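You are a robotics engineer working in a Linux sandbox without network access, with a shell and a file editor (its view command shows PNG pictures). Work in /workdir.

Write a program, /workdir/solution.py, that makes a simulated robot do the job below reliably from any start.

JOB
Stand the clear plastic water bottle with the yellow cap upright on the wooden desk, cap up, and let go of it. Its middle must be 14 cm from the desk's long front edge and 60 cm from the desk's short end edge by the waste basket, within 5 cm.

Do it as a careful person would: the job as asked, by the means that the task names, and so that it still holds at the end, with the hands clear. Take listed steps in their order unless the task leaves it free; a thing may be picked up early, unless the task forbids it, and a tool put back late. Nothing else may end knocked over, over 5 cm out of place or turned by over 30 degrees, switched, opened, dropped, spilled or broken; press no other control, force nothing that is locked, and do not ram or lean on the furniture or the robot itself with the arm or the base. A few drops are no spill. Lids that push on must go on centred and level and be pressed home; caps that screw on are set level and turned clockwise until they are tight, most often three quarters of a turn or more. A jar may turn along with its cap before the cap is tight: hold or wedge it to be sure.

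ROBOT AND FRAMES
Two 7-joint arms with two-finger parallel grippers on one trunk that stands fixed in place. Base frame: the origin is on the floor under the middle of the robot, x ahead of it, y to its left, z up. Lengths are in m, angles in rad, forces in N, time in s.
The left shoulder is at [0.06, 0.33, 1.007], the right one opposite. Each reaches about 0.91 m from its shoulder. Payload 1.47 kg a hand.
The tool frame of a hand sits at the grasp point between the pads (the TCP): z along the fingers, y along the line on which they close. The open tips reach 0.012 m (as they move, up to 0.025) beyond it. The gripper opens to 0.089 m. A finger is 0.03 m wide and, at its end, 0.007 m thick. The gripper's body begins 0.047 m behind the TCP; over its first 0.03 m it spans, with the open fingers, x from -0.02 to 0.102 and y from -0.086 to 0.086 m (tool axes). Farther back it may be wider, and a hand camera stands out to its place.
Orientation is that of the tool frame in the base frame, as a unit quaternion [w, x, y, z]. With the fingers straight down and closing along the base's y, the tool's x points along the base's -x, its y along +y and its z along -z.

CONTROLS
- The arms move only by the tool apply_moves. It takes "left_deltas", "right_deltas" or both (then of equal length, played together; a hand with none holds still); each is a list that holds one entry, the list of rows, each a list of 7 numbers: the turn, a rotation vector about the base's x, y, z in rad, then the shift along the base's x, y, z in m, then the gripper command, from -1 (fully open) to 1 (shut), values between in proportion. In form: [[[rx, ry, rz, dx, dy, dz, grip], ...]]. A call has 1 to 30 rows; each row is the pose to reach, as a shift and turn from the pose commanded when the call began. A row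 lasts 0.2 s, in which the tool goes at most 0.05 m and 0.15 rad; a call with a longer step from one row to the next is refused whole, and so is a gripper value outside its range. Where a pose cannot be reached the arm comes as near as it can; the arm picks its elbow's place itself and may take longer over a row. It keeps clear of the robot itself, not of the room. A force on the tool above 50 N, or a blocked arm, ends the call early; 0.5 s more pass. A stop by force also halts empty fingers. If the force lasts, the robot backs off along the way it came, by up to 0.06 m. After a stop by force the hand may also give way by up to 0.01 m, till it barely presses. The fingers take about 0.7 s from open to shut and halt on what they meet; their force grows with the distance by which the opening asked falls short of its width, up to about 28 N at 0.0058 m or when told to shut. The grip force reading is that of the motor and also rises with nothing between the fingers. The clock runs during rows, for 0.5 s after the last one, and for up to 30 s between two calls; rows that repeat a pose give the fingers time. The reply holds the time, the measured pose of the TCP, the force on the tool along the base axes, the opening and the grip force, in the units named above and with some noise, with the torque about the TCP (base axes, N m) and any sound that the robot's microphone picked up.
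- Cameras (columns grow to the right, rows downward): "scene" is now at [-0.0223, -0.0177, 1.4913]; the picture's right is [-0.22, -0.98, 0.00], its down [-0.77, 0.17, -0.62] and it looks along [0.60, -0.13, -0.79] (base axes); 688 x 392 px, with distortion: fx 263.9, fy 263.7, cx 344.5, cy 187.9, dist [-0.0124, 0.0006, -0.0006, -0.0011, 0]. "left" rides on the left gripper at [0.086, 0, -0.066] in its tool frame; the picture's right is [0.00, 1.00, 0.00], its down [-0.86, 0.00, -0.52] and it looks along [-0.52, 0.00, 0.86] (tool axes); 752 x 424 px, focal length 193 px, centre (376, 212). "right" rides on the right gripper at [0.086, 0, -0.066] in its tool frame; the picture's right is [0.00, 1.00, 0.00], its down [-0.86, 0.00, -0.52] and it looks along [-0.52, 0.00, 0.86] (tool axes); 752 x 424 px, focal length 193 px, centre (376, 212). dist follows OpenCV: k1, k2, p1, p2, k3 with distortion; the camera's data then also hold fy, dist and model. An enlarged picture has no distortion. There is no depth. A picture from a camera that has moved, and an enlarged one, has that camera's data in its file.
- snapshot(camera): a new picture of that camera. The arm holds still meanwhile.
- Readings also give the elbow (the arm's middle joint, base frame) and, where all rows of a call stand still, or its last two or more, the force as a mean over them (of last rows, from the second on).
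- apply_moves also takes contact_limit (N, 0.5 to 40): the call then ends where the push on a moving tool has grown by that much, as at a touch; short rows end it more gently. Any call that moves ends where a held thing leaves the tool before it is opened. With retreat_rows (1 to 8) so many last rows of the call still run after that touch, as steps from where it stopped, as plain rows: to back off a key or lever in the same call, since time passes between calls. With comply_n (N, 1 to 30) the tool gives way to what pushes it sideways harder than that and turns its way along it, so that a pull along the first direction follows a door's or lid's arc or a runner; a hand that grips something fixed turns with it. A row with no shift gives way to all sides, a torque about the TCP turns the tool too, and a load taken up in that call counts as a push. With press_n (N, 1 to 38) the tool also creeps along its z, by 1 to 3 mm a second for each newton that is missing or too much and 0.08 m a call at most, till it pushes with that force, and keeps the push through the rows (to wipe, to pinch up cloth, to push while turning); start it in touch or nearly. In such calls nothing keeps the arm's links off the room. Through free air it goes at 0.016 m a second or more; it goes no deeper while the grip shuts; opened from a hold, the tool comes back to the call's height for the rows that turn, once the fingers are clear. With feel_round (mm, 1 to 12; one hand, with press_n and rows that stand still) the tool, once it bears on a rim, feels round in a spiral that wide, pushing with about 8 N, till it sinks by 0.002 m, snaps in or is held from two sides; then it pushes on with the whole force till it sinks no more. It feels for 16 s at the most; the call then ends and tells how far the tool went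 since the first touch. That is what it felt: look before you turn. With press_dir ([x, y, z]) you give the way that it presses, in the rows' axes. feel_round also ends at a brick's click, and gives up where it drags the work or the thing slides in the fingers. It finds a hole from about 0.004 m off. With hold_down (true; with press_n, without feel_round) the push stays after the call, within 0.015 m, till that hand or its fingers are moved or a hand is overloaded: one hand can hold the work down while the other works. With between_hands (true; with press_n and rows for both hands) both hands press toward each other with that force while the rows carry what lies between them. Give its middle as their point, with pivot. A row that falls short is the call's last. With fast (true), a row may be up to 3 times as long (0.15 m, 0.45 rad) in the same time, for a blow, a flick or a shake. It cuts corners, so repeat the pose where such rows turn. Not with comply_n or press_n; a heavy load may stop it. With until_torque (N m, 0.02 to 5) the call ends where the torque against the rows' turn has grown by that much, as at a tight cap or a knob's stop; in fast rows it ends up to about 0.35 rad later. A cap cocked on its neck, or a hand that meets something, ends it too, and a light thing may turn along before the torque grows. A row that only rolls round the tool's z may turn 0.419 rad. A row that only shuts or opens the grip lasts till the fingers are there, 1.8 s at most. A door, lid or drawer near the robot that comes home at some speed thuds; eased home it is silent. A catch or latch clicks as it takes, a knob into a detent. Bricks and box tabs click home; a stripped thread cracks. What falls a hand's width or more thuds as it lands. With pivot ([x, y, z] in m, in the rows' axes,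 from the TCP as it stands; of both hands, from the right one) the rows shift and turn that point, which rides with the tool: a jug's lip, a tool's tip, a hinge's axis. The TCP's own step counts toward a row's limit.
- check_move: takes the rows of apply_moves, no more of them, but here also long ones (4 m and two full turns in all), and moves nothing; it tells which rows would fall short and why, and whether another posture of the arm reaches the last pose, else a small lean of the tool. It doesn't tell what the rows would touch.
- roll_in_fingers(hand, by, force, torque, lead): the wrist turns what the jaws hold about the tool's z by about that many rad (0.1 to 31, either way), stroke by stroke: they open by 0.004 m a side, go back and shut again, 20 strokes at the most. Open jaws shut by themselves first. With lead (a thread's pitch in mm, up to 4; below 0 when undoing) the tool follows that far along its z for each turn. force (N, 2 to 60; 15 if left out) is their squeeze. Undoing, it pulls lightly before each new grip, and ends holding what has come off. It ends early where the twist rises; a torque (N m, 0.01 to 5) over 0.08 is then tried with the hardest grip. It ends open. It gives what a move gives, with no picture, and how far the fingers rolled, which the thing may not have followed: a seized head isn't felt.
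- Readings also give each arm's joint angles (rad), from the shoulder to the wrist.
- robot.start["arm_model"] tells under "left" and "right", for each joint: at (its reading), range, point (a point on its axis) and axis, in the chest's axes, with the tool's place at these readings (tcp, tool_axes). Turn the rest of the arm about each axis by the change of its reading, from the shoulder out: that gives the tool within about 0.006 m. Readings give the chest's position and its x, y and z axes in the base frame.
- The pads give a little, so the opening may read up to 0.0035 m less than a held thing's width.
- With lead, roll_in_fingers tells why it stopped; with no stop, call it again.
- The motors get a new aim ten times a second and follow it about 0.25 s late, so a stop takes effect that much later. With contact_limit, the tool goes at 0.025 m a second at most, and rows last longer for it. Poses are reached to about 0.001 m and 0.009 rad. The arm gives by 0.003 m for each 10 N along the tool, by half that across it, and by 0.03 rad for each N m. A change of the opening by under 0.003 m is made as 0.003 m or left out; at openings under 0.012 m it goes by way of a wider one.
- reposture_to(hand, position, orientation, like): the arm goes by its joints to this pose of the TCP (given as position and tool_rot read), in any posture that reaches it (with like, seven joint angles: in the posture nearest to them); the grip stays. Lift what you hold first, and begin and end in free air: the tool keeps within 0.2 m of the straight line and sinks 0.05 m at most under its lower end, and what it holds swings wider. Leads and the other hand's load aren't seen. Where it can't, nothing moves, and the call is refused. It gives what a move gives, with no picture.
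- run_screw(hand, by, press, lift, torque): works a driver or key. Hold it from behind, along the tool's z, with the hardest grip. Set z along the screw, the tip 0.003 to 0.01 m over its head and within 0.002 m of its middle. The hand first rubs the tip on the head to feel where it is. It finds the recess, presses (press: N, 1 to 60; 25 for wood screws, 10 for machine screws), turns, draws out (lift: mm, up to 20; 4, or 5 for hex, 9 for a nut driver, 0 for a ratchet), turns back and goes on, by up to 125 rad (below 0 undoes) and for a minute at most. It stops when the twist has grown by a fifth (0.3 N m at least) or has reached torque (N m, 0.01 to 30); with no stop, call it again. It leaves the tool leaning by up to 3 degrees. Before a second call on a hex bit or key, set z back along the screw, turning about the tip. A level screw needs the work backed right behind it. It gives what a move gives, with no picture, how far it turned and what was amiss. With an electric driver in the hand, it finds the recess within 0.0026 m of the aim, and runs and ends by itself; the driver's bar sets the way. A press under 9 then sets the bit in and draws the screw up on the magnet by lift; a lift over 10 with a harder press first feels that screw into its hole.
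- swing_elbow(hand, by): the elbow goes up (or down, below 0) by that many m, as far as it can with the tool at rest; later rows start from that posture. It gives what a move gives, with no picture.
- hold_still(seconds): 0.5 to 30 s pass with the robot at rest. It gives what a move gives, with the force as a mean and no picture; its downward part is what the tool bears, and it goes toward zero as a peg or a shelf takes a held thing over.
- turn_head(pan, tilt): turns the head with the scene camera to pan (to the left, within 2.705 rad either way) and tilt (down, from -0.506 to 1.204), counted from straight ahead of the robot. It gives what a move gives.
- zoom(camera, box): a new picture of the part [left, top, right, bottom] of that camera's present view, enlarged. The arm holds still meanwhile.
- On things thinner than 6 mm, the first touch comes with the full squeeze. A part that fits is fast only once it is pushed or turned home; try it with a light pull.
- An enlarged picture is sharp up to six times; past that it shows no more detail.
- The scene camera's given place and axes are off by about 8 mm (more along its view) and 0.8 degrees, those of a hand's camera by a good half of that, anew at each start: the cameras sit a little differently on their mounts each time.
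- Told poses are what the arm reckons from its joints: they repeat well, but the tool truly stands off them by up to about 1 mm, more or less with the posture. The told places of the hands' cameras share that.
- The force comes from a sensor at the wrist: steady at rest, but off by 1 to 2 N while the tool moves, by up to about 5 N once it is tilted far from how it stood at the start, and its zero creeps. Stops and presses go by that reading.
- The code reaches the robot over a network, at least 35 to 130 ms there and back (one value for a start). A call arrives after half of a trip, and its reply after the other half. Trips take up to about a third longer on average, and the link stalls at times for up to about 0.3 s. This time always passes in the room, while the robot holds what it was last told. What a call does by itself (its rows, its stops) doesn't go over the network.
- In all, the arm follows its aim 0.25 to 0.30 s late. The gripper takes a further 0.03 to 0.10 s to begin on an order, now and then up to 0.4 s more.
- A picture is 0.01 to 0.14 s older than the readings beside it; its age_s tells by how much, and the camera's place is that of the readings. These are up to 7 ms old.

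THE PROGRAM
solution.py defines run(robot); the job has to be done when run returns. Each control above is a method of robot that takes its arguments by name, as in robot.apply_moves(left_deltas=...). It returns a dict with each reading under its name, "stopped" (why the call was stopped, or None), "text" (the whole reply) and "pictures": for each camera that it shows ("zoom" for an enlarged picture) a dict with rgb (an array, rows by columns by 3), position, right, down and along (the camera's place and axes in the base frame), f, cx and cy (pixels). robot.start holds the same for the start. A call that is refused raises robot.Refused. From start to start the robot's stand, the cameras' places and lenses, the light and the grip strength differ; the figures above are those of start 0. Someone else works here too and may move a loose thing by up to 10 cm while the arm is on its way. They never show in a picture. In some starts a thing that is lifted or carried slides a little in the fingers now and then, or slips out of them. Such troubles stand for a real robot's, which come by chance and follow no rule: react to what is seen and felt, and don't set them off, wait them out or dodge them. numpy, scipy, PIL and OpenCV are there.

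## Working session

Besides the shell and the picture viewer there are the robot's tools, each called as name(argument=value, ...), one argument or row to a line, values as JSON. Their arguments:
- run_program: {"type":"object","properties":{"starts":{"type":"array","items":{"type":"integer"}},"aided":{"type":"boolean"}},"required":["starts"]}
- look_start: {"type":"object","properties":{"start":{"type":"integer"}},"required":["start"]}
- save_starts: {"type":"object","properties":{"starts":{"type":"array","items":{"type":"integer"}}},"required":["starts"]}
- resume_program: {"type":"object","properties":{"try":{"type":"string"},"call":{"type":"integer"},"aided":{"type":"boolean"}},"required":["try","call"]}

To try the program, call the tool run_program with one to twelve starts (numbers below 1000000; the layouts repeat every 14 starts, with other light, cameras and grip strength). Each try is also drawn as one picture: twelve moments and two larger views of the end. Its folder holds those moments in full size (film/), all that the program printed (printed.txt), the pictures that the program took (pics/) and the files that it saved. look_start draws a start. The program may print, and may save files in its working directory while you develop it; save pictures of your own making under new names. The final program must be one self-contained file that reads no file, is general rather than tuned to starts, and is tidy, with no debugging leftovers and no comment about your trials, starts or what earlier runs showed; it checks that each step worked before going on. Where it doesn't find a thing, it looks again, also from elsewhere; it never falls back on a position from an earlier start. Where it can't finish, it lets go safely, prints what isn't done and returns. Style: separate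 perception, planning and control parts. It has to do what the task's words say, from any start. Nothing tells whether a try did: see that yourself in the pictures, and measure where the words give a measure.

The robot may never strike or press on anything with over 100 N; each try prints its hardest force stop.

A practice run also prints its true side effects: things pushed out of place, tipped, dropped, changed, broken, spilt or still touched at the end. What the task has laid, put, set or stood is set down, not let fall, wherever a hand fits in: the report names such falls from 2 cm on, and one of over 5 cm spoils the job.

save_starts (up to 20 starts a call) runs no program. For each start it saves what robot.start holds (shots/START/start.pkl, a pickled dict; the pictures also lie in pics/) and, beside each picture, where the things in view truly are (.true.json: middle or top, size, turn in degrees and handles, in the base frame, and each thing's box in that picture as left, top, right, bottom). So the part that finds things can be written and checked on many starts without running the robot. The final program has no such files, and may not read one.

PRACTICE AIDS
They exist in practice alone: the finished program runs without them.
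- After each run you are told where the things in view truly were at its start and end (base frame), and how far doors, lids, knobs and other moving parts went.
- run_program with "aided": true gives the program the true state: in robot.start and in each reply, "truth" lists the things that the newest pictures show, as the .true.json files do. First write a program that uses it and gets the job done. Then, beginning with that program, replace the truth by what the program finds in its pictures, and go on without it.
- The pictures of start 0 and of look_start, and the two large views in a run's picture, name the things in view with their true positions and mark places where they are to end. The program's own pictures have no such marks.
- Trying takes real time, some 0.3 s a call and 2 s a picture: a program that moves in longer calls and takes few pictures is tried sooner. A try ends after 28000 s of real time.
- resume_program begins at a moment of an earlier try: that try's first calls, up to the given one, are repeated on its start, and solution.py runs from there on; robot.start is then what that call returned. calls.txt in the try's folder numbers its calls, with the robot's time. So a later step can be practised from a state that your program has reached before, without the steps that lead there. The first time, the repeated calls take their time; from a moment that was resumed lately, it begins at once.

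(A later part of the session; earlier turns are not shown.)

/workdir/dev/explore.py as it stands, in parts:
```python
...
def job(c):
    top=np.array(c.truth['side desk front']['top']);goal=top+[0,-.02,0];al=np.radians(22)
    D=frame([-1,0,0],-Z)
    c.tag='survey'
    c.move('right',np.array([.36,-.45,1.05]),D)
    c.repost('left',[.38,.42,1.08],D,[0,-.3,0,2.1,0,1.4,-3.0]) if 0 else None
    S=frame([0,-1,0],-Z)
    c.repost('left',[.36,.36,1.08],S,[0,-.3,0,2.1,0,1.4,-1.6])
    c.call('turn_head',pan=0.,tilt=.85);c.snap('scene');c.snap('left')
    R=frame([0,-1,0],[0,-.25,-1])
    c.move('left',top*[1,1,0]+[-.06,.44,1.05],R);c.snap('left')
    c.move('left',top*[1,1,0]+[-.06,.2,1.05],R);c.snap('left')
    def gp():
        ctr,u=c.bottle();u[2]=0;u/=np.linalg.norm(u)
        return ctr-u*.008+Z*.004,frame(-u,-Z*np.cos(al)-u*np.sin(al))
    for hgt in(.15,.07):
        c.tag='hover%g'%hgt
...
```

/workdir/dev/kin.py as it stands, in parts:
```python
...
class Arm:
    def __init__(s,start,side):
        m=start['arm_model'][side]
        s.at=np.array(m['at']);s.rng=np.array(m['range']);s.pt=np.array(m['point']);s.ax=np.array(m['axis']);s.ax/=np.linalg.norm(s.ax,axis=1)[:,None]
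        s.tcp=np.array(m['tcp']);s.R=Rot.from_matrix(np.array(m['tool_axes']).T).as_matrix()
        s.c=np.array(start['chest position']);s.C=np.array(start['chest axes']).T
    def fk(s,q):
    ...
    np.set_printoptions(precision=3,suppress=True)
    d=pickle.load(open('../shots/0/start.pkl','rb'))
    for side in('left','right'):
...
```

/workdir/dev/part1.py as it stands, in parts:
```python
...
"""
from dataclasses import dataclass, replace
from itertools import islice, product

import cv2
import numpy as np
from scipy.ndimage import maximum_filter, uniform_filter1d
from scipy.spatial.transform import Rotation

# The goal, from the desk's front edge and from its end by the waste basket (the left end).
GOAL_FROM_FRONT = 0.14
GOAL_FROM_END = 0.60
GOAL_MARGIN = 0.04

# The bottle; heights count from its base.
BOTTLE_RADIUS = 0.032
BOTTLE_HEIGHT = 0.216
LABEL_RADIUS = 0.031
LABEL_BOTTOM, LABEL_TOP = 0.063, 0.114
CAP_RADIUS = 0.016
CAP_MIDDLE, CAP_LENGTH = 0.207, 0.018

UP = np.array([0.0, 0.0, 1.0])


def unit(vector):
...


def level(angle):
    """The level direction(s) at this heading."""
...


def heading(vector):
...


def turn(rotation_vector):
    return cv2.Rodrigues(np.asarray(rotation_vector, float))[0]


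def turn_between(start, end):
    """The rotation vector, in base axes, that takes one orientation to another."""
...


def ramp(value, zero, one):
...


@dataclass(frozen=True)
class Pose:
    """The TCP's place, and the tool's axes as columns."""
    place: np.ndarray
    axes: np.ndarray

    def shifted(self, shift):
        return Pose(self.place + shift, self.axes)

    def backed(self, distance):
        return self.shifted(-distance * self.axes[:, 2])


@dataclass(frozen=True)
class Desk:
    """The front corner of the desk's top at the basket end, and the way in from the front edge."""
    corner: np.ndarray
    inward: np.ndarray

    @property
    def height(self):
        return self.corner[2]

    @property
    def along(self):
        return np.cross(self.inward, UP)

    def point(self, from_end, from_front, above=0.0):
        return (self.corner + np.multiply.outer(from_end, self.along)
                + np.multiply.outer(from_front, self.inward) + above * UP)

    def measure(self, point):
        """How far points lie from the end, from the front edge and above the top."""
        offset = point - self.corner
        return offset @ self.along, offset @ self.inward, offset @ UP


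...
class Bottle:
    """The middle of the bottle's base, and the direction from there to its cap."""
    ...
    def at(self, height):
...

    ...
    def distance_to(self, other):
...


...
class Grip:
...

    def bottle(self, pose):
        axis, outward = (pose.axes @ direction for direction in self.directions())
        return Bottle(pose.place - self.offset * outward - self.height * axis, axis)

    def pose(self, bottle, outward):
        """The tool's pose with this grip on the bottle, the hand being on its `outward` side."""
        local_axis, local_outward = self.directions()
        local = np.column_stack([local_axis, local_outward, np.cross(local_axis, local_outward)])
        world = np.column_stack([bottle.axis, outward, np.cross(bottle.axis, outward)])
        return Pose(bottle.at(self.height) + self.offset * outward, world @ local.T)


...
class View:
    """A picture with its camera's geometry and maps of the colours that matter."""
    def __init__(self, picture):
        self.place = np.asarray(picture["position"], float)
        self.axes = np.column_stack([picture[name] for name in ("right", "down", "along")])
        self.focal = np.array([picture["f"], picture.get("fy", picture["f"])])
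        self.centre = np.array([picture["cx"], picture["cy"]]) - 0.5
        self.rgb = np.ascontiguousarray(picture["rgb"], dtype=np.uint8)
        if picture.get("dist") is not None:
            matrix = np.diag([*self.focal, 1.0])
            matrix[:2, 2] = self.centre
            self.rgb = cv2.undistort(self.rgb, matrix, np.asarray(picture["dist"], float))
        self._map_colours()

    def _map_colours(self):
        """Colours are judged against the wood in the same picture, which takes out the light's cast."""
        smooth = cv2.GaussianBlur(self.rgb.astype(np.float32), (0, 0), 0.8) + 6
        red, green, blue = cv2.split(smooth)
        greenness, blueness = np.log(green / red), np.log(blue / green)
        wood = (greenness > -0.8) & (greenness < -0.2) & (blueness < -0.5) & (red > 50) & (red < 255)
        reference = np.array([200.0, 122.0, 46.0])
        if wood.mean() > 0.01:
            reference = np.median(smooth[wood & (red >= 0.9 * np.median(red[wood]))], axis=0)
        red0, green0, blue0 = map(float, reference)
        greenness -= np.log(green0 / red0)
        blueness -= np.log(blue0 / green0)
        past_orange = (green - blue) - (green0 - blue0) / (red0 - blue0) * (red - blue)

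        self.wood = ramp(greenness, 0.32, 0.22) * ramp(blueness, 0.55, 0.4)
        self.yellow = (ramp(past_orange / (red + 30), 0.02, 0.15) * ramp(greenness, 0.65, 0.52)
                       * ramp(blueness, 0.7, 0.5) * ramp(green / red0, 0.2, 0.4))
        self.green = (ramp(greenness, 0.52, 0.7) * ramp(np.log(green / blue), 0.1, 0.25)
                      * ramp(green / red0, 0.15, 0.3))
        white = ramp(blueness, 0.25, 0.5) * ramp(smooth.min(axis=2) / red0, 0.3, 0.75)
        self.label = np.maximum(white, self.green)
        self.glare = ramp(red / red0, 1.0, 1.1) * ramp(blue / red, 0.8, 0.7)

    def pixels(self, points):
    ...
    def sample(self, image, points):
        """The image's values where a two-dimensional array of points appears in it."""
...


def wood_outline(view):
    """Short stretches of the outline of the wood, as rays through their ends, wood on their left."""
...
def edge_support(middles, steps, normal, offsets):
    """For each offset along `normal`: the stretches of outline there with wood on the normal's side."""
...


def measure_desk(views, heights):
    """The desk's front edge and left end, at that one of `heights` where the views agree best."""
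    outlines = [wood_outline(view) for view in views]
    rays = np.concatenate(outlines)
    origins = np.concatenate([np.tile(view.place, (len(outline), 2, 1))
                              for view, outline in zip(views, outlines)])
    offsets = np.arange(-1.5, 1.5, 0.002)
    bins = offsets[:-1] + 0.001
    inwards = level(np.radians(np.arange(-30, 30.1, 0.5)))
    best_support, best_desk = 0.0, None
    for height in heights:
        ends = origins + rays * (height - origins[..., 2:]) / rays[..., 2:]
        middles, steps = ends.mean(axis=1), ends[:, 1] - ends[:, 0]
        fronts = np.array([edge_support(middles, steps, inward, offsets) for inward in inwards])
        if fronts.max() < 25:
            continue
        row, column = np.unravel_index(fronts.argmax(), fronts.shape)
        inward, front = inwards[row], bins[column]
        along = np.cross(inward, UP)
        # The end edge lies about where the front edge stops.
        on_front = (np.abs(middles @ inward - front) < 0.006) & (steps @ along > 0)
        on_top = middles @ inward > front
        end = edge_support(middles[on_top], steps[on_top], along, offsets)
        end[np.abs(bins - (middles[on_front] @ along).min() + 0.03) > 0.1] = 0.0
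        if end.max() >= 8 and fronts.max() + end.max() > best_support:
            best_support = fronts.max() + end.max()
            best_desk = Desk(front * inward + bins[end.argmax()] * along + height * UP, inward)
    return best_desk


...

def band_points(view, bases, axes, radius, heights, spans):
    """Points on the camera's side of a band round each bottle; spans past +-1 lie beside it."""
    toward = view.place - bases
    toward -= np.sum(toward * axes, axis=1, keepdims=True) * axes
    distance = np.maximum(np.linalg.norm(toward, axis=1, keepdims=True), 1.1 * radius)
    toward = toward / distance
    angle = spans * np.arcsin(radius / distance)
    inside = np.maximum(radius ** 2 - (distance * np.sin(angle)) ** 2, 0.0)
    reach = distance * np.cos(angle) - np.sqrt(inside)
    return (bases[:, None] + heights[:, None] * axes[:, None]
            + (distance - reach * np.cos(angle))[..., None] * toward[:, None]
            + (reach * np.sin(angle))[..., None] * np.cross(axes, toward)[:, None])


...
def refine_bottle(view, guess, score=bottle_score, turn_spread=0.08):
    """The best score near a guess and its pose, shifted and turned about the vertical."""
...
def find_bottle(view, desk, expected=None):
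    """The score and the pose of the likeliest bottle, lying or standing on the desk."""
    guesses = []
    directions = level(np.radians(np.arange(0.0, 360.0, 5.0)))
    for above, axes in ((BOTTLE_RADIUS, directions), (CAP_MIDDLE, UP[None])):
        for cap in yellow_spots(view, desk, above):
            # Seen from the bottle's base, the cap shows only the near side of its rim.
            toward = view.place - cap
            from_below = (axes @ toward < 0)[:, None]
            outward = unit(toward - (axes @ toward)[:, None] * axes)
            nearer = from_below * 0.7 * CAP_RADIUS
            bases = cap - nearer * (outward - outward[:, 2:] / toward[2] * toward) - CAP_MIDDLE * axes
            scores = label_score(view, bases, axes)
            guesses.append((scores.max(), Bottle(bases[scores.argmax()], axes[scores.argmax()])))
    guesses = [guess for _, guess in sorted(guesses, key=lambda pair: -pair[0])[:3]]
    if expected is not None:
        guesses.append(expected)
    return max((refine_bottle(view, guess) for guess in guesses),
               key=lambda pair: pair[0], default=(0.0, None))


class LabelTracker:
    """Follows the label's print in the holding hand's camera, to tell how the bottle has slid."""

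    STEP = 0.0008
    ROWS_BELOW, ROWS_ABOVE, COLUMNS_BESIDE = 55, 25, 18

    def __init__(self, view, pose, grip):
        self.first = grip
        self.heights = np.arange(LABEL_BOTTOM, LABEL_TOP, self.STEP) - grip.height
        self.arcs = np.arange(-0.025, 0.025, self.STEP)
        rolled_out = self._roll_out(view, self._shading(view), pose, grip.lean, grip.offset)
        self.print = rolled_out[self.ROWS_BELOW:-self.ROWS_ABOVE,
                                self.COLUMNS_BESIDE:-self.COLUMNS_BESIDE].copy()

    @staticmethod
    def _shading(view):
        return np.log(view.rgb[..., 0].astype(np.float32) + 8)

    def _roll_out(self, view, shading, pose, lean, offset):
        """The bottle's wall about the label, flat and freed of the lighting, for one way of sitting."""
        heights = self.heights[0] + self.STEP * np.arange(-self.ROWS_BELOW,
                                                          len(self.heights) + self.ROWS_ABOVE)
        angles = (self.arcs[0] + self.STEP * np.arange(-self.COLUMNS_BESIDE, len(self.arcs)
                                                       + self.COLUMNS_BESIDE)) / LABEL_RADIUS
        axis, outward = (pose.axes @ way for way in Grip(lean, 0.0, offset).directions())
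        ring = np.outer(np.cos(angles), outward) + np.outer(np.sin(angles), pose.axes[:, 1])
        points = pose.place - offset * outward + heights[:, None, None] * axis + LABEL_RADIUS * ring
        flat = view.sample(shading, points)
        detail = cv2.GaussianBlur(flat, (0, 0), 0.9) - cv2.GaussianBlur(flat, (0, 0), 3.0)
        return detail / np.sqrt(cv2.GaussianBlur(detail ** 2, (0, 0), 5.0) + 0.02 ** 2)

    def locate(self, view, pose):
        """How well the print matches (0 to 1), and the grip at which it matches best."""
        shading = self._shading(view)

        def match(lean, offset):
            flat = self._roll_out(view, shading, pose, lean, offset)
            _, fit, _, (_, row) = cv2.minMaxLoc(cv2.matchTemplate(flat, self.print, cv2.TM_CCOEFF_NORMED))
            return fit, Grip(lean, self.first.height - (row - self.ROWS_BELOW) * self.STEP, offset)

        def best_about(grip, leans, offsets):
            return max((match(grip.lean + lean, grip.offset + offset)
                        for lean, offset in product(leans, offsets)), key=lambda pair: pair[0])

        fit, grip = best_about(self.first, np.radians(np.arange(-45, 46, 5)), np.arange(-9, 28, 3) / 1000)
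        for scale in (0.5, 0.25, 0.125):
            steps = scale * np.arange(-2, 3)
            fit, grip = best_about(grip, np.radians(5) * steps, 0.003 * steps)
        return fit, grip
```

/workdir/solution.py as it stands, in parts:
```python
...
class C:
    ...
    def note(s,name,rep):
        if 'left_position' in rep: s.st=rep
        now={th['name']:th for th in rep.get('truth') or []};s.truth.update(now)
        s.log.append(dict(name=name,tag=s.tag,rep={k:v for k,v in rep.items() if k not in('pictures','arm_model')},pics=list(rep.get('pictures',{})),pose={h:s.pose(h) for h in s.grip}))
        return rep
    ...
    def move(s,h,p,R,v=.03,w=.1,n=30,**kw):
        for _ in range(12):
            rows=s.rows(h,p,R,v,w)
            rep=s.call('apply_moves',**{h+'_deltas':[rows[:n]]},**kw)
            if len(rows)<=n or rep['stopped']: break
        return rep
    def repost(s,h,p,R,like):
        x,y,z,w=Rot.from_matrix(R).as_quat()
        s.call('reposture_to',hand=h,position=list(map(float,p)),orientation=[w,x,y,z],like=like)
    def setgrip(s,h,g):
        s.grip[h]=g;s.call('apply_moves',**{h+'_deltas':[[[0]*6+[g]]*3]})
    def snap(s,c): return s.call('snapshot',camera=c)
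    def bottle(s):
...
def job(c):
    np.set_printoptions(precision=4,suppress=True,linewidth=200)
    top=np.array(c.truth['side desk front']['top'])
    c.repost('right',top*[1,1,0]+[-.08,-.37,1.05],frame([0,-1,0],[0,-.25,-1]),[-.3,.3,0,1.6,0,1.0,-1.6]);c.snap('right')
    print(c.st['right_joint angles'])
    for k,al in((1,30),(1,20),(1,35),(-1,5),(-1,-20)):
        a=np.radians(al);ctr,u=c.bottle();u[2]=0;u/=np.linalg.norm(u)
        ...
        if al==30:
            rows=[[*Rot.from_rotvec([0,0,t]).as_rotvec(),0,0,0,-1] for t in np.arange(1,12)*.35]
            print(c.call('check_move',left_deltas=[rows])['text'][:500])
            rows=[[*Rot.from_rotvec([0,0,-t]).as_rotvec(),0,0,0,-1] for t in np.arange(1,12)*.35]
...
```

```bash
cd /workdir/dev; python - <<'E'
s=open('part1.py').read()
# header
a=s.index('from dataclasses'); b=s.index('# The goal, from')
s=s[:a]+'''from dataclasses import dataclass, replace
from itertools import product

import cv2
import numpy as np
from scipy.ndimage import maximum_filter, uniform_filter1d
from scipy.spatial.transform import Rotation

'''+s[b:]
s=s.replace('GOAL_MARGIN = 0.04\n','GOAL_MARGIN = 0.045\n')
s=s.replace('''UP = np.array([0.0, 0.0, 1.0])
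''','''# The hand, in tool axes: its palm lies behind the TCP, and its camera stands out along x.
PALM_DEPTH, PALM_HALF_WIDTH = 0.047, 0.02
CAMERA_REACH = 0.102
FULL_OPENING = 0.089

UP = np.array([0.0, 0.0, 1.0])
''')
s=s.replace('''def turn(rotation_vector):''','''def square_to(vector, axis):
    """The direction of that part of a vector which is square to the axis."""
    return unit(vector - np.sum(vector * axis, axis=-1, keepdims=True) * axis)


def angle_between(first, second):
    return float(np.arccos(np.clip(first @ second, -1.0, 1.0)))


def turn(rotation_vector):''')
s=s.replace('''    @property
    def tilt(self):
        return float(np.arccos(np.clip(self.axis[2], -1.0, 1.0)))

    @property
    def stands(self):
        return self.tilt < np.radians(30)
''','''    @property
    def stands(self):
        return angle_between(self.axis, UP) < np.radians(45)

    @property
    def bottom(self):
        """The height of its lowest point."""
        return (min(self.base[2], self.at(BOTTLE_HEIGHT)[2])
                - BOTTLE_RADIUS * np.linalg.norm(self.axis[:2]))

    def shifted(self, shift):
        return Bottle(self.base + shift, self.axis)
''')
a=s.index('@dataclass(frozen=True)\nclass Grip'); b=s.index('    def bottle(self, pose):')
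s=s[:a]+'''@dataclass(frozen=True)
class Grip:
    """How the bottle sits between the pads."""
    lean: float    # of the hand toward the cap, from square to the bottle
    height: float  # of the TCP along the bottle
    offset: float  # of the TCP from the bottle's axis, toward the hand
    camera: int    # 1 with the hand's camera on the side of the bottle's base, -1 on that of its cap

    def directions(self):
        """The bottle's axis, and the direction square to it toward the hand, in tool axes."""
        cos, sin = np.cos(self.lean), np.sin(self.lean)
        return np.array([-self.camera * cos, 0.0, -sin]), np.array([self.camera * sin, 0.0, -cos])

'''+s[b:]
s=s.replace('''        """The tool's pose with this grip on the bottle, the hand being on its `outward` side."""
''','''        """The tool's pose with this grip on the bottle, the hand being on its `outward` side."""
        outward = square_to(outward, bottle.axis)
''')
s=s.replace('''        self.glare = ramp(red / red0, 1.0, 1.1) * ramp(blue / red, 0.8, 0.7)
''','')
a=s.index('def measure_desk'); b=s.index('def band_points')
s=s[:a]+'''def measure_desk(views, height):
    """The desk from its front edge and its left end, given its top's height; None if they don't show."""
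    ends = []
    for view in views:
        rays = wood_outline(view)
        ends.append(view.place + rays * (height - view.place[2]) / rays[..., 2:])
    ends = np.concatenate(ends)
    middles, steps = ends.mean(axis=1), ends[:, 1] - ends[:, 0]
    offsets = np.arange(-1.5, 1.5, 0.002)
    bins = offsets[:-1] + 0.001

    inwards = level(np.radians(np.arange(-30, 30.1, 0.5)))
    fronts = np.array([edge_support(middles, steps, inward, offsets) for inward in inwards])
    if fronts.max() < 25:
        return None
    row, column = np.unravel_index(fronts.argmax(), fronts.shape)
    inward, front = inwards[row], bins[column]

    # The end edge lies about where the front edge stops.
    along = np.cross(inward, UP)
    on_front = (np.abs(middles @ inward - front) < 0.006) & (steps @ along > 0)
    on_top = middles @ inward > front
    end = edge_support(middles[on_top], steps[on_top], along, offsets)
    end[np.abs(bins - (middles[on_front] @ along).min() + 0.03) > 0.1] = 0.0
    if end.max() < 8:
        return None
    return Desk(front * inward + bins[end.argmax()] * along + height * UP, inward)


'''+s[b:]
s=s.replace('''            outward = unit(toward - (axes @ toward)[:, None] * axes)
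            nearer = from_below * 0.7 * CAP_RADIUS
            bases = cap - nearer * (outward - outward[:, 2:] / toward[2] * toward) - CAP_MIDDLE * axes
''','''            rim = from_below * 0.7 * CAP_RADIUS * square_to(toward, axes)
            bases = cap - rim + rim[:, 2:] / toward[2] * toward - CAP_MIDDLE * axes
''')
a=s.index('class LabelTracker')
s=s[:a]+'''class LabelTracker:
    """Follows the label's print in the holding hand's camera, to tell how the bottle has slid."""

    STEP = 0.0008
    ROWS_BELOW, ROWS_ABOVE, COLUMNS_BESIDE = 55, 25, 18
    LEAST_FIT = 0.35

    def __init__(self, view, pose, grip):
        self.first = self.grip = grip
        self.heights = np.arange(LABEL_BOTTOM - self.ROWS_BELOW * self.STEP,
                                 LABEL_TOP + self.ROWS_ABOVE * self.STEP, self.STEP) - grip.height
        arc = 0.025 + self.COLUMNS_BESIDE * self.STEP
        self.angles = np.arange(-arc, arc, self.STEP) / LABEL_RADIUS
        self.pattern = self._roll_out(view, pose, grip)[self.ROWS_BELOW:-self.ROWS_ABOVE,
                                                        self.COLUMNS_BESIDE:-self.COLUMNS_BESIDE].copy()

    def _roll_out(self, view, pose, grip):
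        """The bottle's wall about the label, flat and freed of the lighting, for one way of sitting."""
        axis, outward = (pose.axes @ direction for direction in grip.directions())
        ring = np.outer(np.cos(self.angles), outward) + np.outer(np.sin(self.angles), pose.axes[:, 1])
        points = (pose.place - grip.offset * outward + self.heights[:, None, None] * axis
                  + LABEL_RADIUS * ring)
        flat = view.sample(view.shading, points)
        detail = cv2.GaussianBlur(flat, (0, 0), 0.9) - cv2.GaussianBlur(flat, (0, 0), 3.0)
        return detail / np.sqrt(cv2.GaussianBlur(detail ** 2, (0, 0), 5.0) + 0.02 ** 2)

    def _match(self, view, pose, grip):
        fits = cv2.matchTemplate(self._roll_out(view, pose, grip), self.pattern, cv2.TM_CCOEFF_NORMED)
        _, fit, _, (_, row) = cv2.minMaxLoc(fits)
        return fit, replace(grip, height=self.first.height - (row - self.ROWS_BELOW) * self.STEP)

    def update(self, view, pose):
        """Takes over the grip at which the print matches best, and tells whether it does match."""
        def best_about(grip, leans, offsets):
            grips = (replace(grip, lean=grip.lean + lean, offset=grip.offset + offset)
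                     for lean, offset in product(leans, offsets))
            return max((self._match(view, pose, other) for other in grips), key=lambda pair: pair[0])

        fit, grip = best_about(self.first, np.radians(np.arange(-45, 46, 5)), np.arange(-9, 28, 3) / 1000)
        for scale in (0.5, 0.25, 0.125):
            steps = scale * np.arange(-2, 3)
            fit, grip = best_about(grip, np.radians(5) * steps, 0.003 * steps)
        if fit > self.LEAST_FIT:
            self.grip = grip
        return fit > self.LEAST_FIT
'''
s=s.replace('''        self._map_colours()

''','''        self.shading = np.log(self.rgb[..., 0].astype(np.float32) + 8)
        self._map_colours()

''')
open('part1.py','w').write(s)
E
cat > part2.py <<'E'


# --------------------------------------------------------------------------------------------------
# Planning
# --------------------------------------------------------------------------------------------------

# Heights over the desk: of the TCP for free travel, and of the held bottle's lowest point.
TRAVEL_HEIGHT = 0.30
CARRY_CLEARANCE = 0.06
HOVER_CLEARANCE = 0.04

# Grips near the centre of mass, best first. The last reaches farthest but cannot stand the bottle up.
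LYING_GRIPS = (Grip(np.radians(30), 0.096, 0.003, 1), Grip(np.radians(20), 0.106, 0.002, 1),
               Grip(np.radians(8), 0.090, 0.002, -1), Grip(np.radians(-25), 0.090, 0.002, -1))
STANDING_GRIPS = (Grip(np.radians(25), 0.110, 0.008, 1),)


class Arm:
    """One arm's kinematics, to tell what it reaches and in which posture."""

    EASY_POSTURE = np.array([0.0, 0.5, 0.0, 1.6, 0.0, 0.7, 0.0])
    LIMIT_MARGIN = 0.1
    LEAST_ELBOW_BEND = 0.6

    def __init__(self, start, side):
        model = start["arm_model"][side]
        chest, chest_axes = np.array(start["chest position"]), np.array(start["chest axes"])
        self.angles = np.array(model["at"])
        self.points = chest + np.array(model["point"]) @ chest_axes
        self.hinges = unit(np.array(model["axis"]) @ chest_axes)
        self.tool = Pose(chest + np.array(model["tcp"]) @ chest_axes,
                         (np.array(model["tool_axes"]) @ chest_axes).T)
        self.low, self.high = (np.array(model["range"]) + [self.LIMIT_MARGIN, -self.LIMIT_MARGIN]).T
        self.low[3] = max(self.low[3], self.LEAST_ELBOW_BEND)

    def toward(self, point):
        return point - self.points[1]

    def forward(self, angles):
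        """The tool's pose at these joint angles, and the Jacobian there."""
        rotation, shift, points, hinges = np.eye(3), np.zeros(3), [], []
        for point, hinge, change in zip(self.points, self.hinges, angles - self.angles):
            points.append(rotation @ point + shift)
            hinges.append(rotation @ hinge)
            rotation = rotation @ turn(hinge * change)
            shift = points[-1] - rotation @ point
        pose = Pose(rotation @ self.tool.place + shift, rotation @ self.tool.axes)
        return pose, np.hstack([np.cross(hinges, pose.place - np.array(points)), hinges]).T

    def solve(self, pose, angles):
        """Joint angles for the pose, found from the given ones; None if that fails."""
        for _ in range(60):
            reached, jacobian = self.forward(angles)
            error = np.append(pose.place - reached.place, turn_between(reached.axes, pose.axes))
            if np.linalg.norm(error) < 0.002:
                return angles
            pull = jacobian.T @ error
            jacobian[:, ((angles <= self.low) & (pull < 0)) | ((angles >= self.high) & (pull > 0))] = 0.0
            step = jacobian.T @ np.linalg.solve(jacobian @ jacobian.T + 0.001 * np.eye(6), error)
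            angles = np.clip(angles + step / max(1.0, np.abs(step).max() / 0.4), self.low, self.high)
        return None

    def posture(self, pose):
        """The easiest posture, elbow up and wrist untwisted, that reaches the pose; None if none does."""
        easy = self.EASY_POSTURE.copy()
        easy[0] = heading(self.toward(pose.place)) * np.sign(self.hinges[0] @ UP)
        found = [self.solve(pose, np.append(easy[:6], roll)) for roll in (-2.0, 0.0, 2.0)]
        found = [angles for angles in found if angles is not None and np.abs(angles - easy)[:6].max() < 1.6]
        return min(found, key=lambda angles: np.linalg.norm((angles - easy)[:6]), default=None)


def goal_on(desk):
    return Bottle(desk.point(GOAL_FROM_END, GOAL_FROM_FRONT), UP)


def is_on_goal(bottle, desk):
    return bottle.stands and np.linalg.norm((bottle.middle - goal_on(desk).base)[:2]) < GOAL_MARGIN


def viewpoint(desk, from_end):
    """A pose over the desk's front strip from which the hand's camera looks down and toward its end."""
    fingers = unit(0.25 * desk.along - UP)
    sideways = square_to(desk.along, fingers)
    axes = np.column_stack([sideways, np.cross(fingers, sideways), fingers])
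    return Pose(desk.point(from_end, 0.07, TRAVEL_HEIGHT), axes)


def at_travel_height(pose, desk):
    return pose.shifted(max(desk.height + TRAVEL_HEIGHT - pose.place[2], 0.0) * UP)


def staging(pose, desk):
    """The pose in free air from which the hand sets out for a grip."""
    return at_travel_height(pose.backed(0.2), desk)


def sides_to_stand(arm, desk, spot):
    """The sides of a standing bottle on which the hand may be, best first; all are toward the front."""
    ahead = heading(arm.toward(spot))
    ways = [level(ahead + np.radians(offset)) for offset in (-20, 20, -35, 35, 0, -50, 50)]
    return [-way for way in ways if angle_between(way, desk.inward) < np.radians(75)]


def pick_options(arms, bottle, desk):
    """The ways to take the bottle that are in reach, best first: arm's name, grip, the hand's side."""
    nearest = sorted(arms, key=lambda name: np.linalg.norm(arms[name].toward(bottle.middle)))
    for grip, name in product(STANDING_GRIPS if bottle.stands else LYING_GRIPS, nearest):
        for outward in sides_to_stand(arms[name], desk, bottle.base) if bottle.stands else [UP]:
            pose = grip.pose(bottle, outward)
            if all(arms[name].posture(each) is not None for each in (pose, staging(pose, desk))):
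                yield name, grip, outward


def palm_touch(grip):
    """The grip at which the palm meets the bottle's wall, which gives a little."""
    palm = PALM_DEPTH * np.cos(grip.lean) - PALM_HALF_WIDTH * abs(np.sin(grip.lean))
    return replace(grip, offset=BOTTLE_RADIUS - 0.002 - palm)


def can_stand(grip):
    """Whether camera and wrist stay above the desk when the bottle stands in this grip."""
    below = CAMERA_REACH if grip.camera > 0 else 0.05
    return (grip.lean > np.radians(-5)
            and grip.height + PALM_DEPTH * np.sin(grip.lean) - below * np.cos(grip.lean) > 0.008)


def destinations(arm, grip, desk):
    """Where to put the bottle, and the hand's side: on the goal, or else lying handy beside it."""
    goal = goal_on(desk)
    if can_stand(grip):
        for outward in sides_to_stand(arm, desk, goal.base):
            yield goal, outward
    middle = desk.point(GOAL_FROM_END + BOTTLE_HEIGHT / 2, GOAL_FROM_FRONT, BOTTLE_RADIUS)
    for axis in (-desk.along, desk.along):
        yield Bottle(middle - BOTTLE_HEIGHT / 2 * axis, axis), UP


def with_clearance(pose, grip, desk, clearance):
    return pose.shifted((desk.height + clearance - grip.bottle(pose).bottom) * UP)


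def carry_paths(start, end, grip, desk):
    """Low paths that take the held bottle to just over its destination, best first.

    The line on which the fingers close stays level, and the hand swings round either way. The bottle
    is turned as late as can be, since it comes to least harm if it slips out while it lies.
    """
    first, last = (Rotation.from_matrix(pose.axes).as_euler("ZXY") for pose in (start, end))
    short_way = (last - first + np.pi) % (2 * np.pi) - np.pi
    long_way = short_way - [2 * np.pi * np.sign(short_way[0]), 0.0, 0.0]
    timings = (((0.0, 0.35), (0.15, 1.0)), ((0.0, 1.0), (0.0, 1.0)), ((0.6, 1.0), (0.0, 0.8)))
    for change, (shifting, turning) in product((short_way, long_way), timings):
        path = []
        for progress in np.linspace(0.0, 1.0, 13):
            shifted, turned = ramp(progress, *shifting), ramp(progress, *turning)
            pose = Pose(start.place + shifted * (end.place - start.place),
                        Rotation.from_euler("ZXY", first + turned * change).as_matrix())
            clearance = np.interp(progress, (0.75, 1.0), (CARRY_CLEARANCE, HOVER_CLEARANCE))
            path.append(with_clearance(pose, grip, desk, clearance))
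        yield path


def resting_pose(pose, grip, target):
    """The pose nearest to the present one at which the held bottle rests as the target does."""
    return grip.pose(target, pose.axes @ grip.directions()[1])


def steps(start, waypoints, stride, turn_stride=0.12):
    """Poses from the start through the waypoints that lie no more than a stride apart."""
    poses = []
    for end in waypoints:
        shift, rotation = end.place - start.place, turn_between(start.axes, end.axes)
        length = max(np.linalg.norm(shift) / stride, np.linalg.norm(rotation) / turn_stride)
        shares = np.linspace(0.0, 1.0, int(length - 1e-6) + 2)[1:]
        poses += [Pose(start.place + share * shift, turn(share * rotation) @ start.axes) for share in shares]
        start = end
    return poses


# --------------------------------------------------------------------------------------------------
# Control
# --------------------------------------------------------------------------------------------------

class Mishap(Exception):
    """A step did not work."""


class Link:
    """The robot and its newest readings."""

    def __init__(self, robot):
        self.robot = robot
        self.readings = robot.start

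    def call(self, control, **arguments):
        try:
            reply = getattr(self.robot, control)(**arguments)
        except self.robot.Refused as refusal:
            raise Mishap(f"{control} was refused: {refusal}") from refusal
        if "left_position" in reply:
            self.readings = reply
        return reply

    def look(self, camera):
        return View(self.call("snapshot", camera=camera)["pictures"][camera])


class Hand:
    """Moves one hand, and raises a Mishap where a move does not end as it should."""

    HOLDING_OPENING = 0.045
    TOUCH_FORCE = 4.0

    def __init__(self, link, side):
        self.link, self.side = link, side
        self.arm = Arm(link.readings, side)
        self.opening = FULL_OPENING

    @property
    def pose(self):
        w, x, y, z = self.link.readings[f"{self.side}_tool_rot"]
        return Pose(np.array(self.link.readings[f"{self.side}_position"]),
                    Rotation.from_quat([x, y, z, w]).as_matrix())

    @property
    def holds(self):
        width = self.link.readings[f"{self.side}_width"]
        return self.opening < FULL_OPENING and self.HOLDING_OPENING + 0.004 < width < 2.2 * BOTTLE_RADIUS

    def look(self):
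        return self.link.look(self.side)

    def is_at(self, pose):
        return (np.linalg.norm(pose.place - self.pose.place) < 0.01
                and np.linalg.norm(turn_between(self.pose.axes, pose.axes)) < 0.06)

    def _deltas(self, poses):
        """Rows that lead through the poses; their turns run on past half a turn without a jump."""
        start, rows, previous = self.pose, [], np.zeros(3)
        for pose in poses:
            rotation = turn_between(start.axes, pose.axes)
            if np.linalg.norm(rotation - previous) > np.pi:
                rotation = rotation - 2 * np.pi * unit(rotation)
            rows.append([*rotation.tolist(), *(pose.place - start.place).tolist(),
                         1.0 - 2.0 * self.opening / FULL_OPENING])
            previous = rotation
        return {f"{self.side}_deltas": [rows]}

    def can_follow(self, poses):
        return "fall short" not in self.link.call("check_move", **self._deltas(poses))["text"]

    def follow(self, waypoints, stride=0.03, **options):
        """Goes through the waypoints; gives the reason if it stops on the way."""
        while waypoints:
            poses = steps(self.pose, waypoints, stride)
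            turned = [np.linalg.norm(turn_between(self.pose.axes, pose.axes)) > 1.8 for pose in poses[:30]]
            count = turned.index(True) if any(turned) else len(turned)
            reply = self.link.call("apply_moves", **self._deltas(poses[:count]), **options)
            if reply["stopped"]:
                return reply["stopped"]
            if not self.is_at(poses[count - 1]):
                return "the arm fell short"
            waypoints = poses[count:]
        return None

    def move(self, waypoints, **options):
        stop = self.follow(waypoints, **options)
        if stop:
            raise Mishap(stop)

    def move_gently(self, pose):
        self.move([pose], stride=0.01, contact_limit=self.TOUCH_FORCE + 1.0)

    def touch(self, pose):
        """Creeps toward the pose until something is felt."""
        stop = self.follow([pose], stride=0.004, contact_limit=self.TOUCH_FORCE)
        if stop is None or "force on the tool" not in stop:
            raise Mishap(stop or "nothing was felt where it should be")

    def travel(self, pose):
        """Goes through free air to the pose, in an easy posture."""
        if self.is_at(pose):
            return
        angles = self.arm.posture(pose)
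        if angles is None:
            raise Mishap(f"a pose is out of the {self.side} arm's reach")
        x, y, z, w = Rotation.from_matrix(pose.axes).as_quat().tolist()
        self.link.call("reposture_to", hand=self.side, position=pose.place.tolist(),
                       orientation=[w, x, y, z], like=angles.tolist())
        if not self.is_at(pose):
            raise Mishap(f"the {self.side} hand did not get through to its place")

    def set_opening(self, opening):
        self.opening = opening
        self.link.call("apply_moves", **self._deltas([self.pose] * 3))


class Job:
    """The steps of the job, each checked before the next."""

    ATTEMPTS = 8
    USUAL_DESK_HEIGHT = 0.75  # only to aim the first looks; the true height is seen, then felt
    SURE_SCORE, LEAST_SCORE = 0.6, 0.47
    PARKING = {"left": 0.15, "right": 0.95}
    SWEEP = (("left", 0.42), ("right", 0.95), ("left", 0.15), ("right", 0.7), ("left", 0.6))

    def __init__(self, robot):
        self.link = Link(robot)
        self.hands = {side: Hand(self.link, side) for side in ("left", "right")}
        self.desk = None
        self.desk_views = []

    def do(self):
        self.find_desk()
        self.survey_desk()
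        bottle = self.seek()
        self.set_desk_height(bottle.bottom)
        for _ in range(self.ATTEMPTS):
            if is_on_goal(bottle, self.desk):
                break
            try:
                bottle = self.move_bottle(bottle)
            except Mishap as mishap:
                print(f"Looking for the bottle anew: {mishap}")
            self.let_go()
            bottle = self.seek(bottle)
        if not is_on_goal(bottle, self.desk):
            raise Mishap(f"{self.ATTEMPTS} attempts failed")
        return self.desk.measure(bottle.middle)

    def find_desk(self):
        """Roughly, from the first pictures or with the head turned."""
        views = [View(picture) for picture in self.link.readings["pictures"].values()]
        self.desk = measure_desk(views, self.USUAL_DESK_HEIGHT)
        for pan in (0.0, 0.5, -0.5, 1.0):
            if self.desk is None:
                self.link.call("turn_head", pan=pan, tilt=0.9)
                self.desk = measure_desk([self.link.look("scene")], self.USUAL_DESK_HEIGHT)
        if self.desk is None:
            raise Mishap("the desk was not found")

    def survey_desk(self):
        """Exactly, with a hand's camera close over the corner and over the front edge."""
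        measured = 0
        for from_end in (0.15, 0.42, 0.05, 0.28, -0.08):
            self.desk_views.append(self.look_from("left", from_end))
            desk = measure_desk(self.desk_views, self.desk.height)
            if desk is not None:
                self.desk, measured = desk, measured + 1
            if measured == 2:
                return
        raise Mishap("the desk's edges could not be measured")

    def set_desk_height(self, height):
        self.desk = measure_desk(self.desk_views, height) or self.desk

    def make_room_for(self, side):
        other = "right" if side == "left" else "left"
        self.hands[other].travel(viewpoint(self.desk, self.PARKING[other]))

    def look_from(self, side, from_end):
        self.make_room_for(side)
        self.hands[side].travel(viewpoint(self.desk, from_end))
        return self.hands[side].look()

    def seek(self, expected=None):
        """Looks for the bottle from where the hands are, then from places along the desk."""
        sightings = [find_bottle(hand.look(), self.desk, expected) for hand in self.hands.values()]
        for side, from_end in self.SWEEP:
            if max(score for score, _ in sightings) < self.SURE_SCORE:
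                sightings.append(find_bottle(self.look_from(side, from_end), self.desk, expected))
        score, bottle = max(sightings, key=lambda pair: pair[0])
        if score < self.LEAST_SCORE:
            raise Mishap("the bottle is nowhere to be seen on the desk")
        return bottle

    def move_bottle(self, bottle):
        """Takes the bottle to its destination and gives its pose there; the hand still holds it."""
        hand, grip, outward = self.reach_for(bottle)
        bottle = self.aim(hand, grip, outward, bottle)
        tracker = self.take(hand, grip, outward, bottle)
        target = self.carry(hand, grip)
        return self.set_down(hand, tracker, target)

    def reach_for(self, bottle):
        """Brings a hand to where it can go on to a grip."""
        arms = {side: hand.arm for side, hand in self.hands.items()}
        for side, grip, outward in pick_options(arms, bottle, self.desk):
            hand, pose = self.hands[side], grip.pose(bottle, outward)
            self.make_room_for(side)
            hand.travel(staging(pose, self.desk))
            if hand.can_follow([pose.backed(0.2), pose.backed(0.1), pose]):
                return hand, grip, outward
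        raise Mishap("the bottle is out of reach")

    def aim(self, hand, grip, outward, bottle):
        """Comes close, looking again and again until the bottle stays where it was seen."""
        for distance in [0.2] + [0.11] * 12:
            hand.move([grip.pose(bottle, outward).backed(distance)])
            score, seen = find_bottle(hand.look(), self.desk, bottle)
            if score < self.LEAST_SCORE or seen.stands != bottle.stands:
                raise Mishap("the bottle is not where it was seen")
            if distance < 0.2 and seen.distance_to(bottle) < 0.006:
                return seen
            bottle = seen
        raise Mishap("the bottle does not come to rest")

    def take(self, hand, grip, outward, bottle):
        """Grips the bottle. One that lies is first felt with the palm, which also tells the desk's height."""
        if bottle.stands:
            bottle = bottle.shifted((self.desk.height - bottle.bottom) * UP)
        else:
            touching = palm_touch(grip).pose(bottle, outward)
            hand.move_gently(touching.shifted(0.022 * UP))
            hand.touch(touching.shifted(-0.022 * UP))
            bottle = bottle.shifted((hand.pose.place[2] - touching.place[2]) * UP)
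        hand.move_gently(grip.pose(bottle, outward))

        score, seen = refine_bottle(hand.look(), bottle, label_score, turn_spread=0.0)
        if score < 0.35 or np.linalg.norm((seen.base - bottle.base)[:2]) > 0.02:
            raise Mishap("the label is not between the fingers")
        hand.set_opening(Hand.HOLDING_OPENING)
        if not hand.holds:
            raise Mishap("the fingers did not close on the bottle")
        self.set_desk_height(bottle.bottom)
        return LabelTracker(hand.look(), hand.pose, grip)

    def carry(self, hand, grip):
        """Carries the bottle to just over the best destination in reach, and gives that destination."""
        for target, outward in destinations(hand.arm, grip, self.desk):
            end = grip.pose(target, outward)
            for path in carry_paths(hand.pose, end, grip, self.desk):
                if hand.can_follow(path + [end, end.backed(0.12)]):
                    hand.move(path)
                    return target
        raise Mishap("there is no way to carry the bottle")

    def set_down(self, hand, tracker, target):
        """Sets the bottle down on the target or, if something is in the way there, close beside it."""
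        for along, inward in ((0.0, 0.0), (0.03, 0.0), (0.0, -0.03), (0.0, 0.03), (-0.03, 0.0)):
            bottle = self.lower(hand, tracker, target.shifted(along * self.desk.along
                                                              + inward * self.desk.inward))
            if bottle.bottom < self.desk.height + 0.016:
                return bottle
            hand.move([hand.pose.shifted(0.015 * UP)])
        raise Mishap("something is in the way on the desk")

    def lower(self, hand, tracker, target):
        """Lowers the bottle until it touches, and again if it then is not straight; gives its pose."""
        self.watch(hand, tracker)
        for _ in range(4):
            resting = resting_pose(hand.pose, tracker.grip, target)
            hand.move([resting.shifted(HOVER_CLEARANCE * UP)])
            hand.touch(resting.shifted(-0.03 * UP))
            bottle = self.watch(hand, tracker)
            if angle_between(bottle.axis, target.axis) < np.radians(5):
                return bottle
            hand.move([hand.pose.shifted(0.025 * UP)])
        raise Mishap("the bottle does not stay straight in the fingers")

    def watch(self, hand, tracker):
        """Sees how the bottle now sits in the hand, and gives its pose."""
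        if not hand.holds:
            raise Mishap("the bottle slipped out")
        if not tracker.update(hand.look(), hand.pose):
            print("The label's print does not show well; going by how it last sat.")
        return tracker.grip.bottle(hand.pose)

    def let_go(self):
        """Leaves both hands open and clear of the desk; what one holds is lowered until it rests."""
        for hand in self.hands.values():
            if hand.opening < FULL_OPENING:
                hand.set_opening(FULL_OPENING)
            if self.desk is not None and hand.pose.place[2] < self.desk.height + 0.2:
                backed = hand.pose.backed(0.12)
                hand.follow([backed, at_travel_height(backed, self.desk)], stride=0.02)


def run(robot):
    job = Job(robot)
    try:
        from_end, from_front, _ = job.do()
        print(f"Done: the bottle stands {from_front:.3f} m from the front edge "
              f"and {from_end:.3f} m from the end.")
    except Mishap as mishap:
        job.let_go()
        print(f"Not done: the bottle does not stand in its place, because {mishap}.")
E
cat > tail.py <<'E'


# ---- DEV ----
import pickle, time
_run=run;_LOG=[];_T={}
np.set_printoptions(precision=3,suppress=True,linewidth=200)
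def _true():
    if 'water bottle' not in _T or 'lid' not in _T: return None
    c=np.array(_T['water bottle']['centre']);u=unit(np.array(_T['lid']['centre'])-c);return Bottle(c-.1065*u,u)
_call=Link.call;_TAG=['']
def _c(self,control,**a):
    r=_call(self,control,**a)
    _T.update({t['name']:t for t in r.get('truth') or []})
    def P(h):
        w,x,y,z=self.readings[h+'_tool_rot'];return np.array(self.readings[h+'_position']),Rotation.from_quat([x,y,z,w]).as_matrix()
    _LOG.append(dict(name=control,tag=_TAG[0],args=a,rep={k:v for k,v in r.items() if k not in('pictures','arm_model')},pics=list(r.get('pictures',{})),pose={h:P(h) for h in('left','right')}))
    return r
Link.call=_c
def _note(*a): _LOG.append(dict(name='note',tag=_TAG[0],rep={},pics=[],pose=None,text=' '.join(map(str,a))))
def _err(b):
    t=_true()
    return None if t is None or b is None else (np.round((b.at(.1)-t.at(.1))*1e3).astype(int).tolist(),round(np.degrees(angle_between(b.axis,t.axis))))
def _wrap(name):
    f=getattr(Job,name)
    def g(self,*a,**k):
        old=_TAG[0];_TAG[0]=name
        try: r=f(self,*a,**k)
        except Mishap as m: _note(name,'MISHAP',m);raise
        finally: _TAG[0]=old
        if isinstance(r,Bottle): _note(name,r.middle,r.axis,'err',_err(r))
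        elif name=='reach_for': _note(name,r[0].side,r[1],r[2])
        elif name=='take': _note(name,'err',_err(r.grip.bottle(a[0].pose)))
        elif name in('find_desk','survey_desk','set_desk_height'):
            _note(name,'corner err',(self.desk.corner-np.array(_T['side desk front']['top'])-[-.14,.58,0])*1e3 if 'side desk front' in _T else None,round(np.degrees(heading(self.desk.inward)),1))
        return r
    setattr(Job,name,g)
for _n in 'find_desk survey_desk set_desk_height seek reach_for aim take carry lower watch let_go'.split(): _wrap(_n)
_fb=find_bottle
def find_bottle(*a):
    r=_fb(*a);_note('  find %.2f'%r[0],_err(r[1]));return r
_up=LabelTracker.update
def _u(self,view,pose):
    r=_up(self,view,pose);g=self.grip;_note('  track %.2f lean %.1f s %.3f off %.3f'%(self._match(view,pose,g)[0],np.degrees(g.lean),g.height,g.offset));return r
LabelTracker.update=_u
def run(robot):
    st=robot.start;_T.clear();_LOG.clear();_T.update({t['name']:t for t in st.get('truth') or []})
    _LOG.append(dict(name='start',tag='',rep={k:v for k,v in st.items() if k not in('pictures','arm_model')},pics=list(st['pictures']),pose=None))
    try: _run(robot)
    finally: pickle.dump(_LOG,open('log.pkl','wb'))
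E
cat > mk.sh <<'E'
#!/bin/sh
cd /workdir/dev; cat part1.py part2.py > full.py
if [ "$1" = dev ]; then cat full.py tail.py > ../solution.py; else cp full.py ../solution.py; fi
python -c "import ast;ast.parse(open('/workdir/solution.py').read())"
E
chmod +x mk.sh; ./mk.sh dev
cat > t5.py <<'E'
from full import *
import pickle,time
np.set_printoptions(precision=2,suppress=True,linewidth=200)
st=pickle.load(open('../shots/0/start.pkl','rb'));arms={s:Arm(st,s) for s in('left','right')}
for s,a in arms.items(): print(s,a.forward(np.array(st[s+'_joint angles']))[0].place,st[s+'_position'],a.hinges[0],a.points[1],a.low,a.high)
desk=Desk(np.array([.55,.5,.75]),np.array([1.,0,0]))
for s,e in Job.SWEEP+(('left',-.08),): print(s,e,arms[s].posture(viewpoint(desk,e)))
t=time.time()
for e in (.25,.35,.5,.65,.8):
  for f in(.05,.13,.23,.3):
    out=[]
    for psi in range(0,360,30):
        u=level(np.radians(psi));b=Bottle(desk.point(e,f,.032)-.1*u,u);o=next(pick_options(arms,b,desk),None)
        out.append('--' if o is None else o[0][0]+str(LYING_GRIPS.index(o[1])))
    o=next(pick_options(arms,Bottle(desk.point(e,f),UP),desk),None)
    print(e,f,' '.join(out),'|',o and (o[0],round(np.degrees(heading(-o[2])))))
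print(time.time()-t)
E
python t5.py
```

```text
left [0.44 0.13 1.03] [0.4432, 0.1332, 1.0321] [ 0.  0. -1.] [0.06 0.33 1.01] [-2.95 -1.92 -2.95  0.6  -2.95 -1.56 -2.95] [2.95 1.96 2.95 3.06 2.95 3.01 2.95]
right [ 0.48 -0.21  0.98] [0.4756, -0.209, 0.976] [0. 0. 1.] [ 0.06 -0.33  1.01] [-2.95 -1.92 -2.95  0.6  -2.95 -1.56 -2.95] [2.95 1.96 2.95 3.06 2.95 3.01 2.95]
left 0.42 [ 0.4   0.41 -0.09  1.29  0.28  1.36 -1.3 ]
right 0.95 [-0.16  0.3   0.05  1.45 -0.26  1.38  1.51]
left 0.15 [-0.13  0.31 -0.01  1.42  0.25  1.45 -1.74]
right 0.7 [ 0.35  0.41 -0.03  1.26 -0.22  1.54  1.91]
left 0.6 None
left -0.08 [-0.54  0.68  0.07  0.84  0.17  1.74 -2.04]
0.25 0.05 l2 l2 l1 l0 l0 l0 l0 l0 l0 l0 l2 l2 | ('left', -43)
0.25 0.13 l3 l3 l2 l0 l0 l0 l0 l0 l0 l2 l3 l3 | ('left', -27)
0.25 0.23 l3 l3 -- -- l0 l0 l0 l0 l0 -- l3 l3 | ('left', -41)
0.25 0.3 l3 l3 -- -- -- l0 l0 l0 -- -- -- l3 | ('left', -26)
0.35 0.05 l2 l2 l0 l0 l0 l0 l0 l0 l0 r0 l2 l2 | ('left', -38)
0.35 0.13 l3 l3 l3 l0 l0 l0 l0 l0 l0 r0 l3 l3 | ('left', -36)
0.35 0.23 l3 l3 -- -- l0 l0 l0 l0 -- -- l3 l3 | ('left', -49)
0.35 0.3 l3 -- -- -- -- l0 l0 -- -- -- -- l3 | ('left', -33)
0.5 0.05 l3 l3 l0 l0 l0 l0 l0 r0 r0 r0 r0 r3 | ('left', -51)
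0.5 0.13 l3 l3 r3 l0 l0 l0 l0 r0 r0 r0 l3 r3 | ('left', -63)
0.5 0.23 l3 r3 r3 -- l0 l0 l0 r0 r0 -- l3 l3 | ('left', -45)
0.5 0.3 -- -- -- -- -- -- -- -- -- -- -- -- | ('left', -43)
0.65 0.05 r2 r2 r2 l0 r0 r0 r0 r0 r0 r0 r0 r2 | ('right', -2)
0.65 0.13 r3 r3 r3 l0 r0 r0 r0 r0 r0 r0 r3 r3 | ('right', -4)
0.65 0.23 r3 r3 r3 -- -- r0 r0 r0 r0 -- -- r3 | ('right', -21)
0.65 0.3 r3 r3 -- -- -- -- r0 r0 -- -- -- -- | ('right', -7)
0.8 0.05 r2 r2 r1 r0 r0 r0 r0 r0 r0 r0 r1 r2 | ('right', -47)
0.8 0.13 r3 r3 r2 r1 r0 r0 r0 r0 r0 r0 r2 r3 | ('right', -17)
0.8 0.23 r3 r3 r3 -- r0 r0 r0 r0 r0 -- r3 r3 | ('right', -33)
0.8 0.3 r3 r3 -- -- -- r0 r0 r0 -- -- -- r3 | ('right', -18)
41.8064501285553
```

```bash
cd /workdir/dev; cat > t6.py <<'E'
from full import *
import pickle,time
np.set_printoptions(precision=3,suppress=True,linewidth=200)
st=pickle.load(open('../shots/0/start.pkl','rb'));a=Arm(st,'left');print(st['arm_model']['left']['range'])
for j4 in(0,.2,.3,.4,.5,.6,.8,1.,1.3):
    q=np.array([0,.5,0,j4,0,.7,0]);p,J=a.forward(q);w=p.place-.247*p.axes[:,2]
    # J6 axis point
    rotation, shift, points = np.eye(3), np.zeros(3), []
    for point, hinge, change in zip(a.points, a.hinges, q - a.angles):
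        points.append(rotation @ point + shift);rotation = rotation @ turn(hinge * change);shift = points[-1] - rotation @ point
    print(j4,np.linalg.norm(points[5]-points[1]))
E
python t6.py
```

```text
[[-3.05433, 3.05433], [-2.02458, 2.05949], [-3.05433, 3.05433], [-0.05236, 3.15905], [-3.05433, 3.05433], [-1.65806, 3.10669], [-3.05433, 3.05433]]
0 0.635997628471305
0.2 0.6456169444564166
0.3 0.648028019745433
0.4 0.6488304735352454
0.5 0.6480222588667869
0.6 0.6456054373951443
0.8 0.6359747317461192
1.0 0.6200366736268239
1.3 0.584677275473168
```

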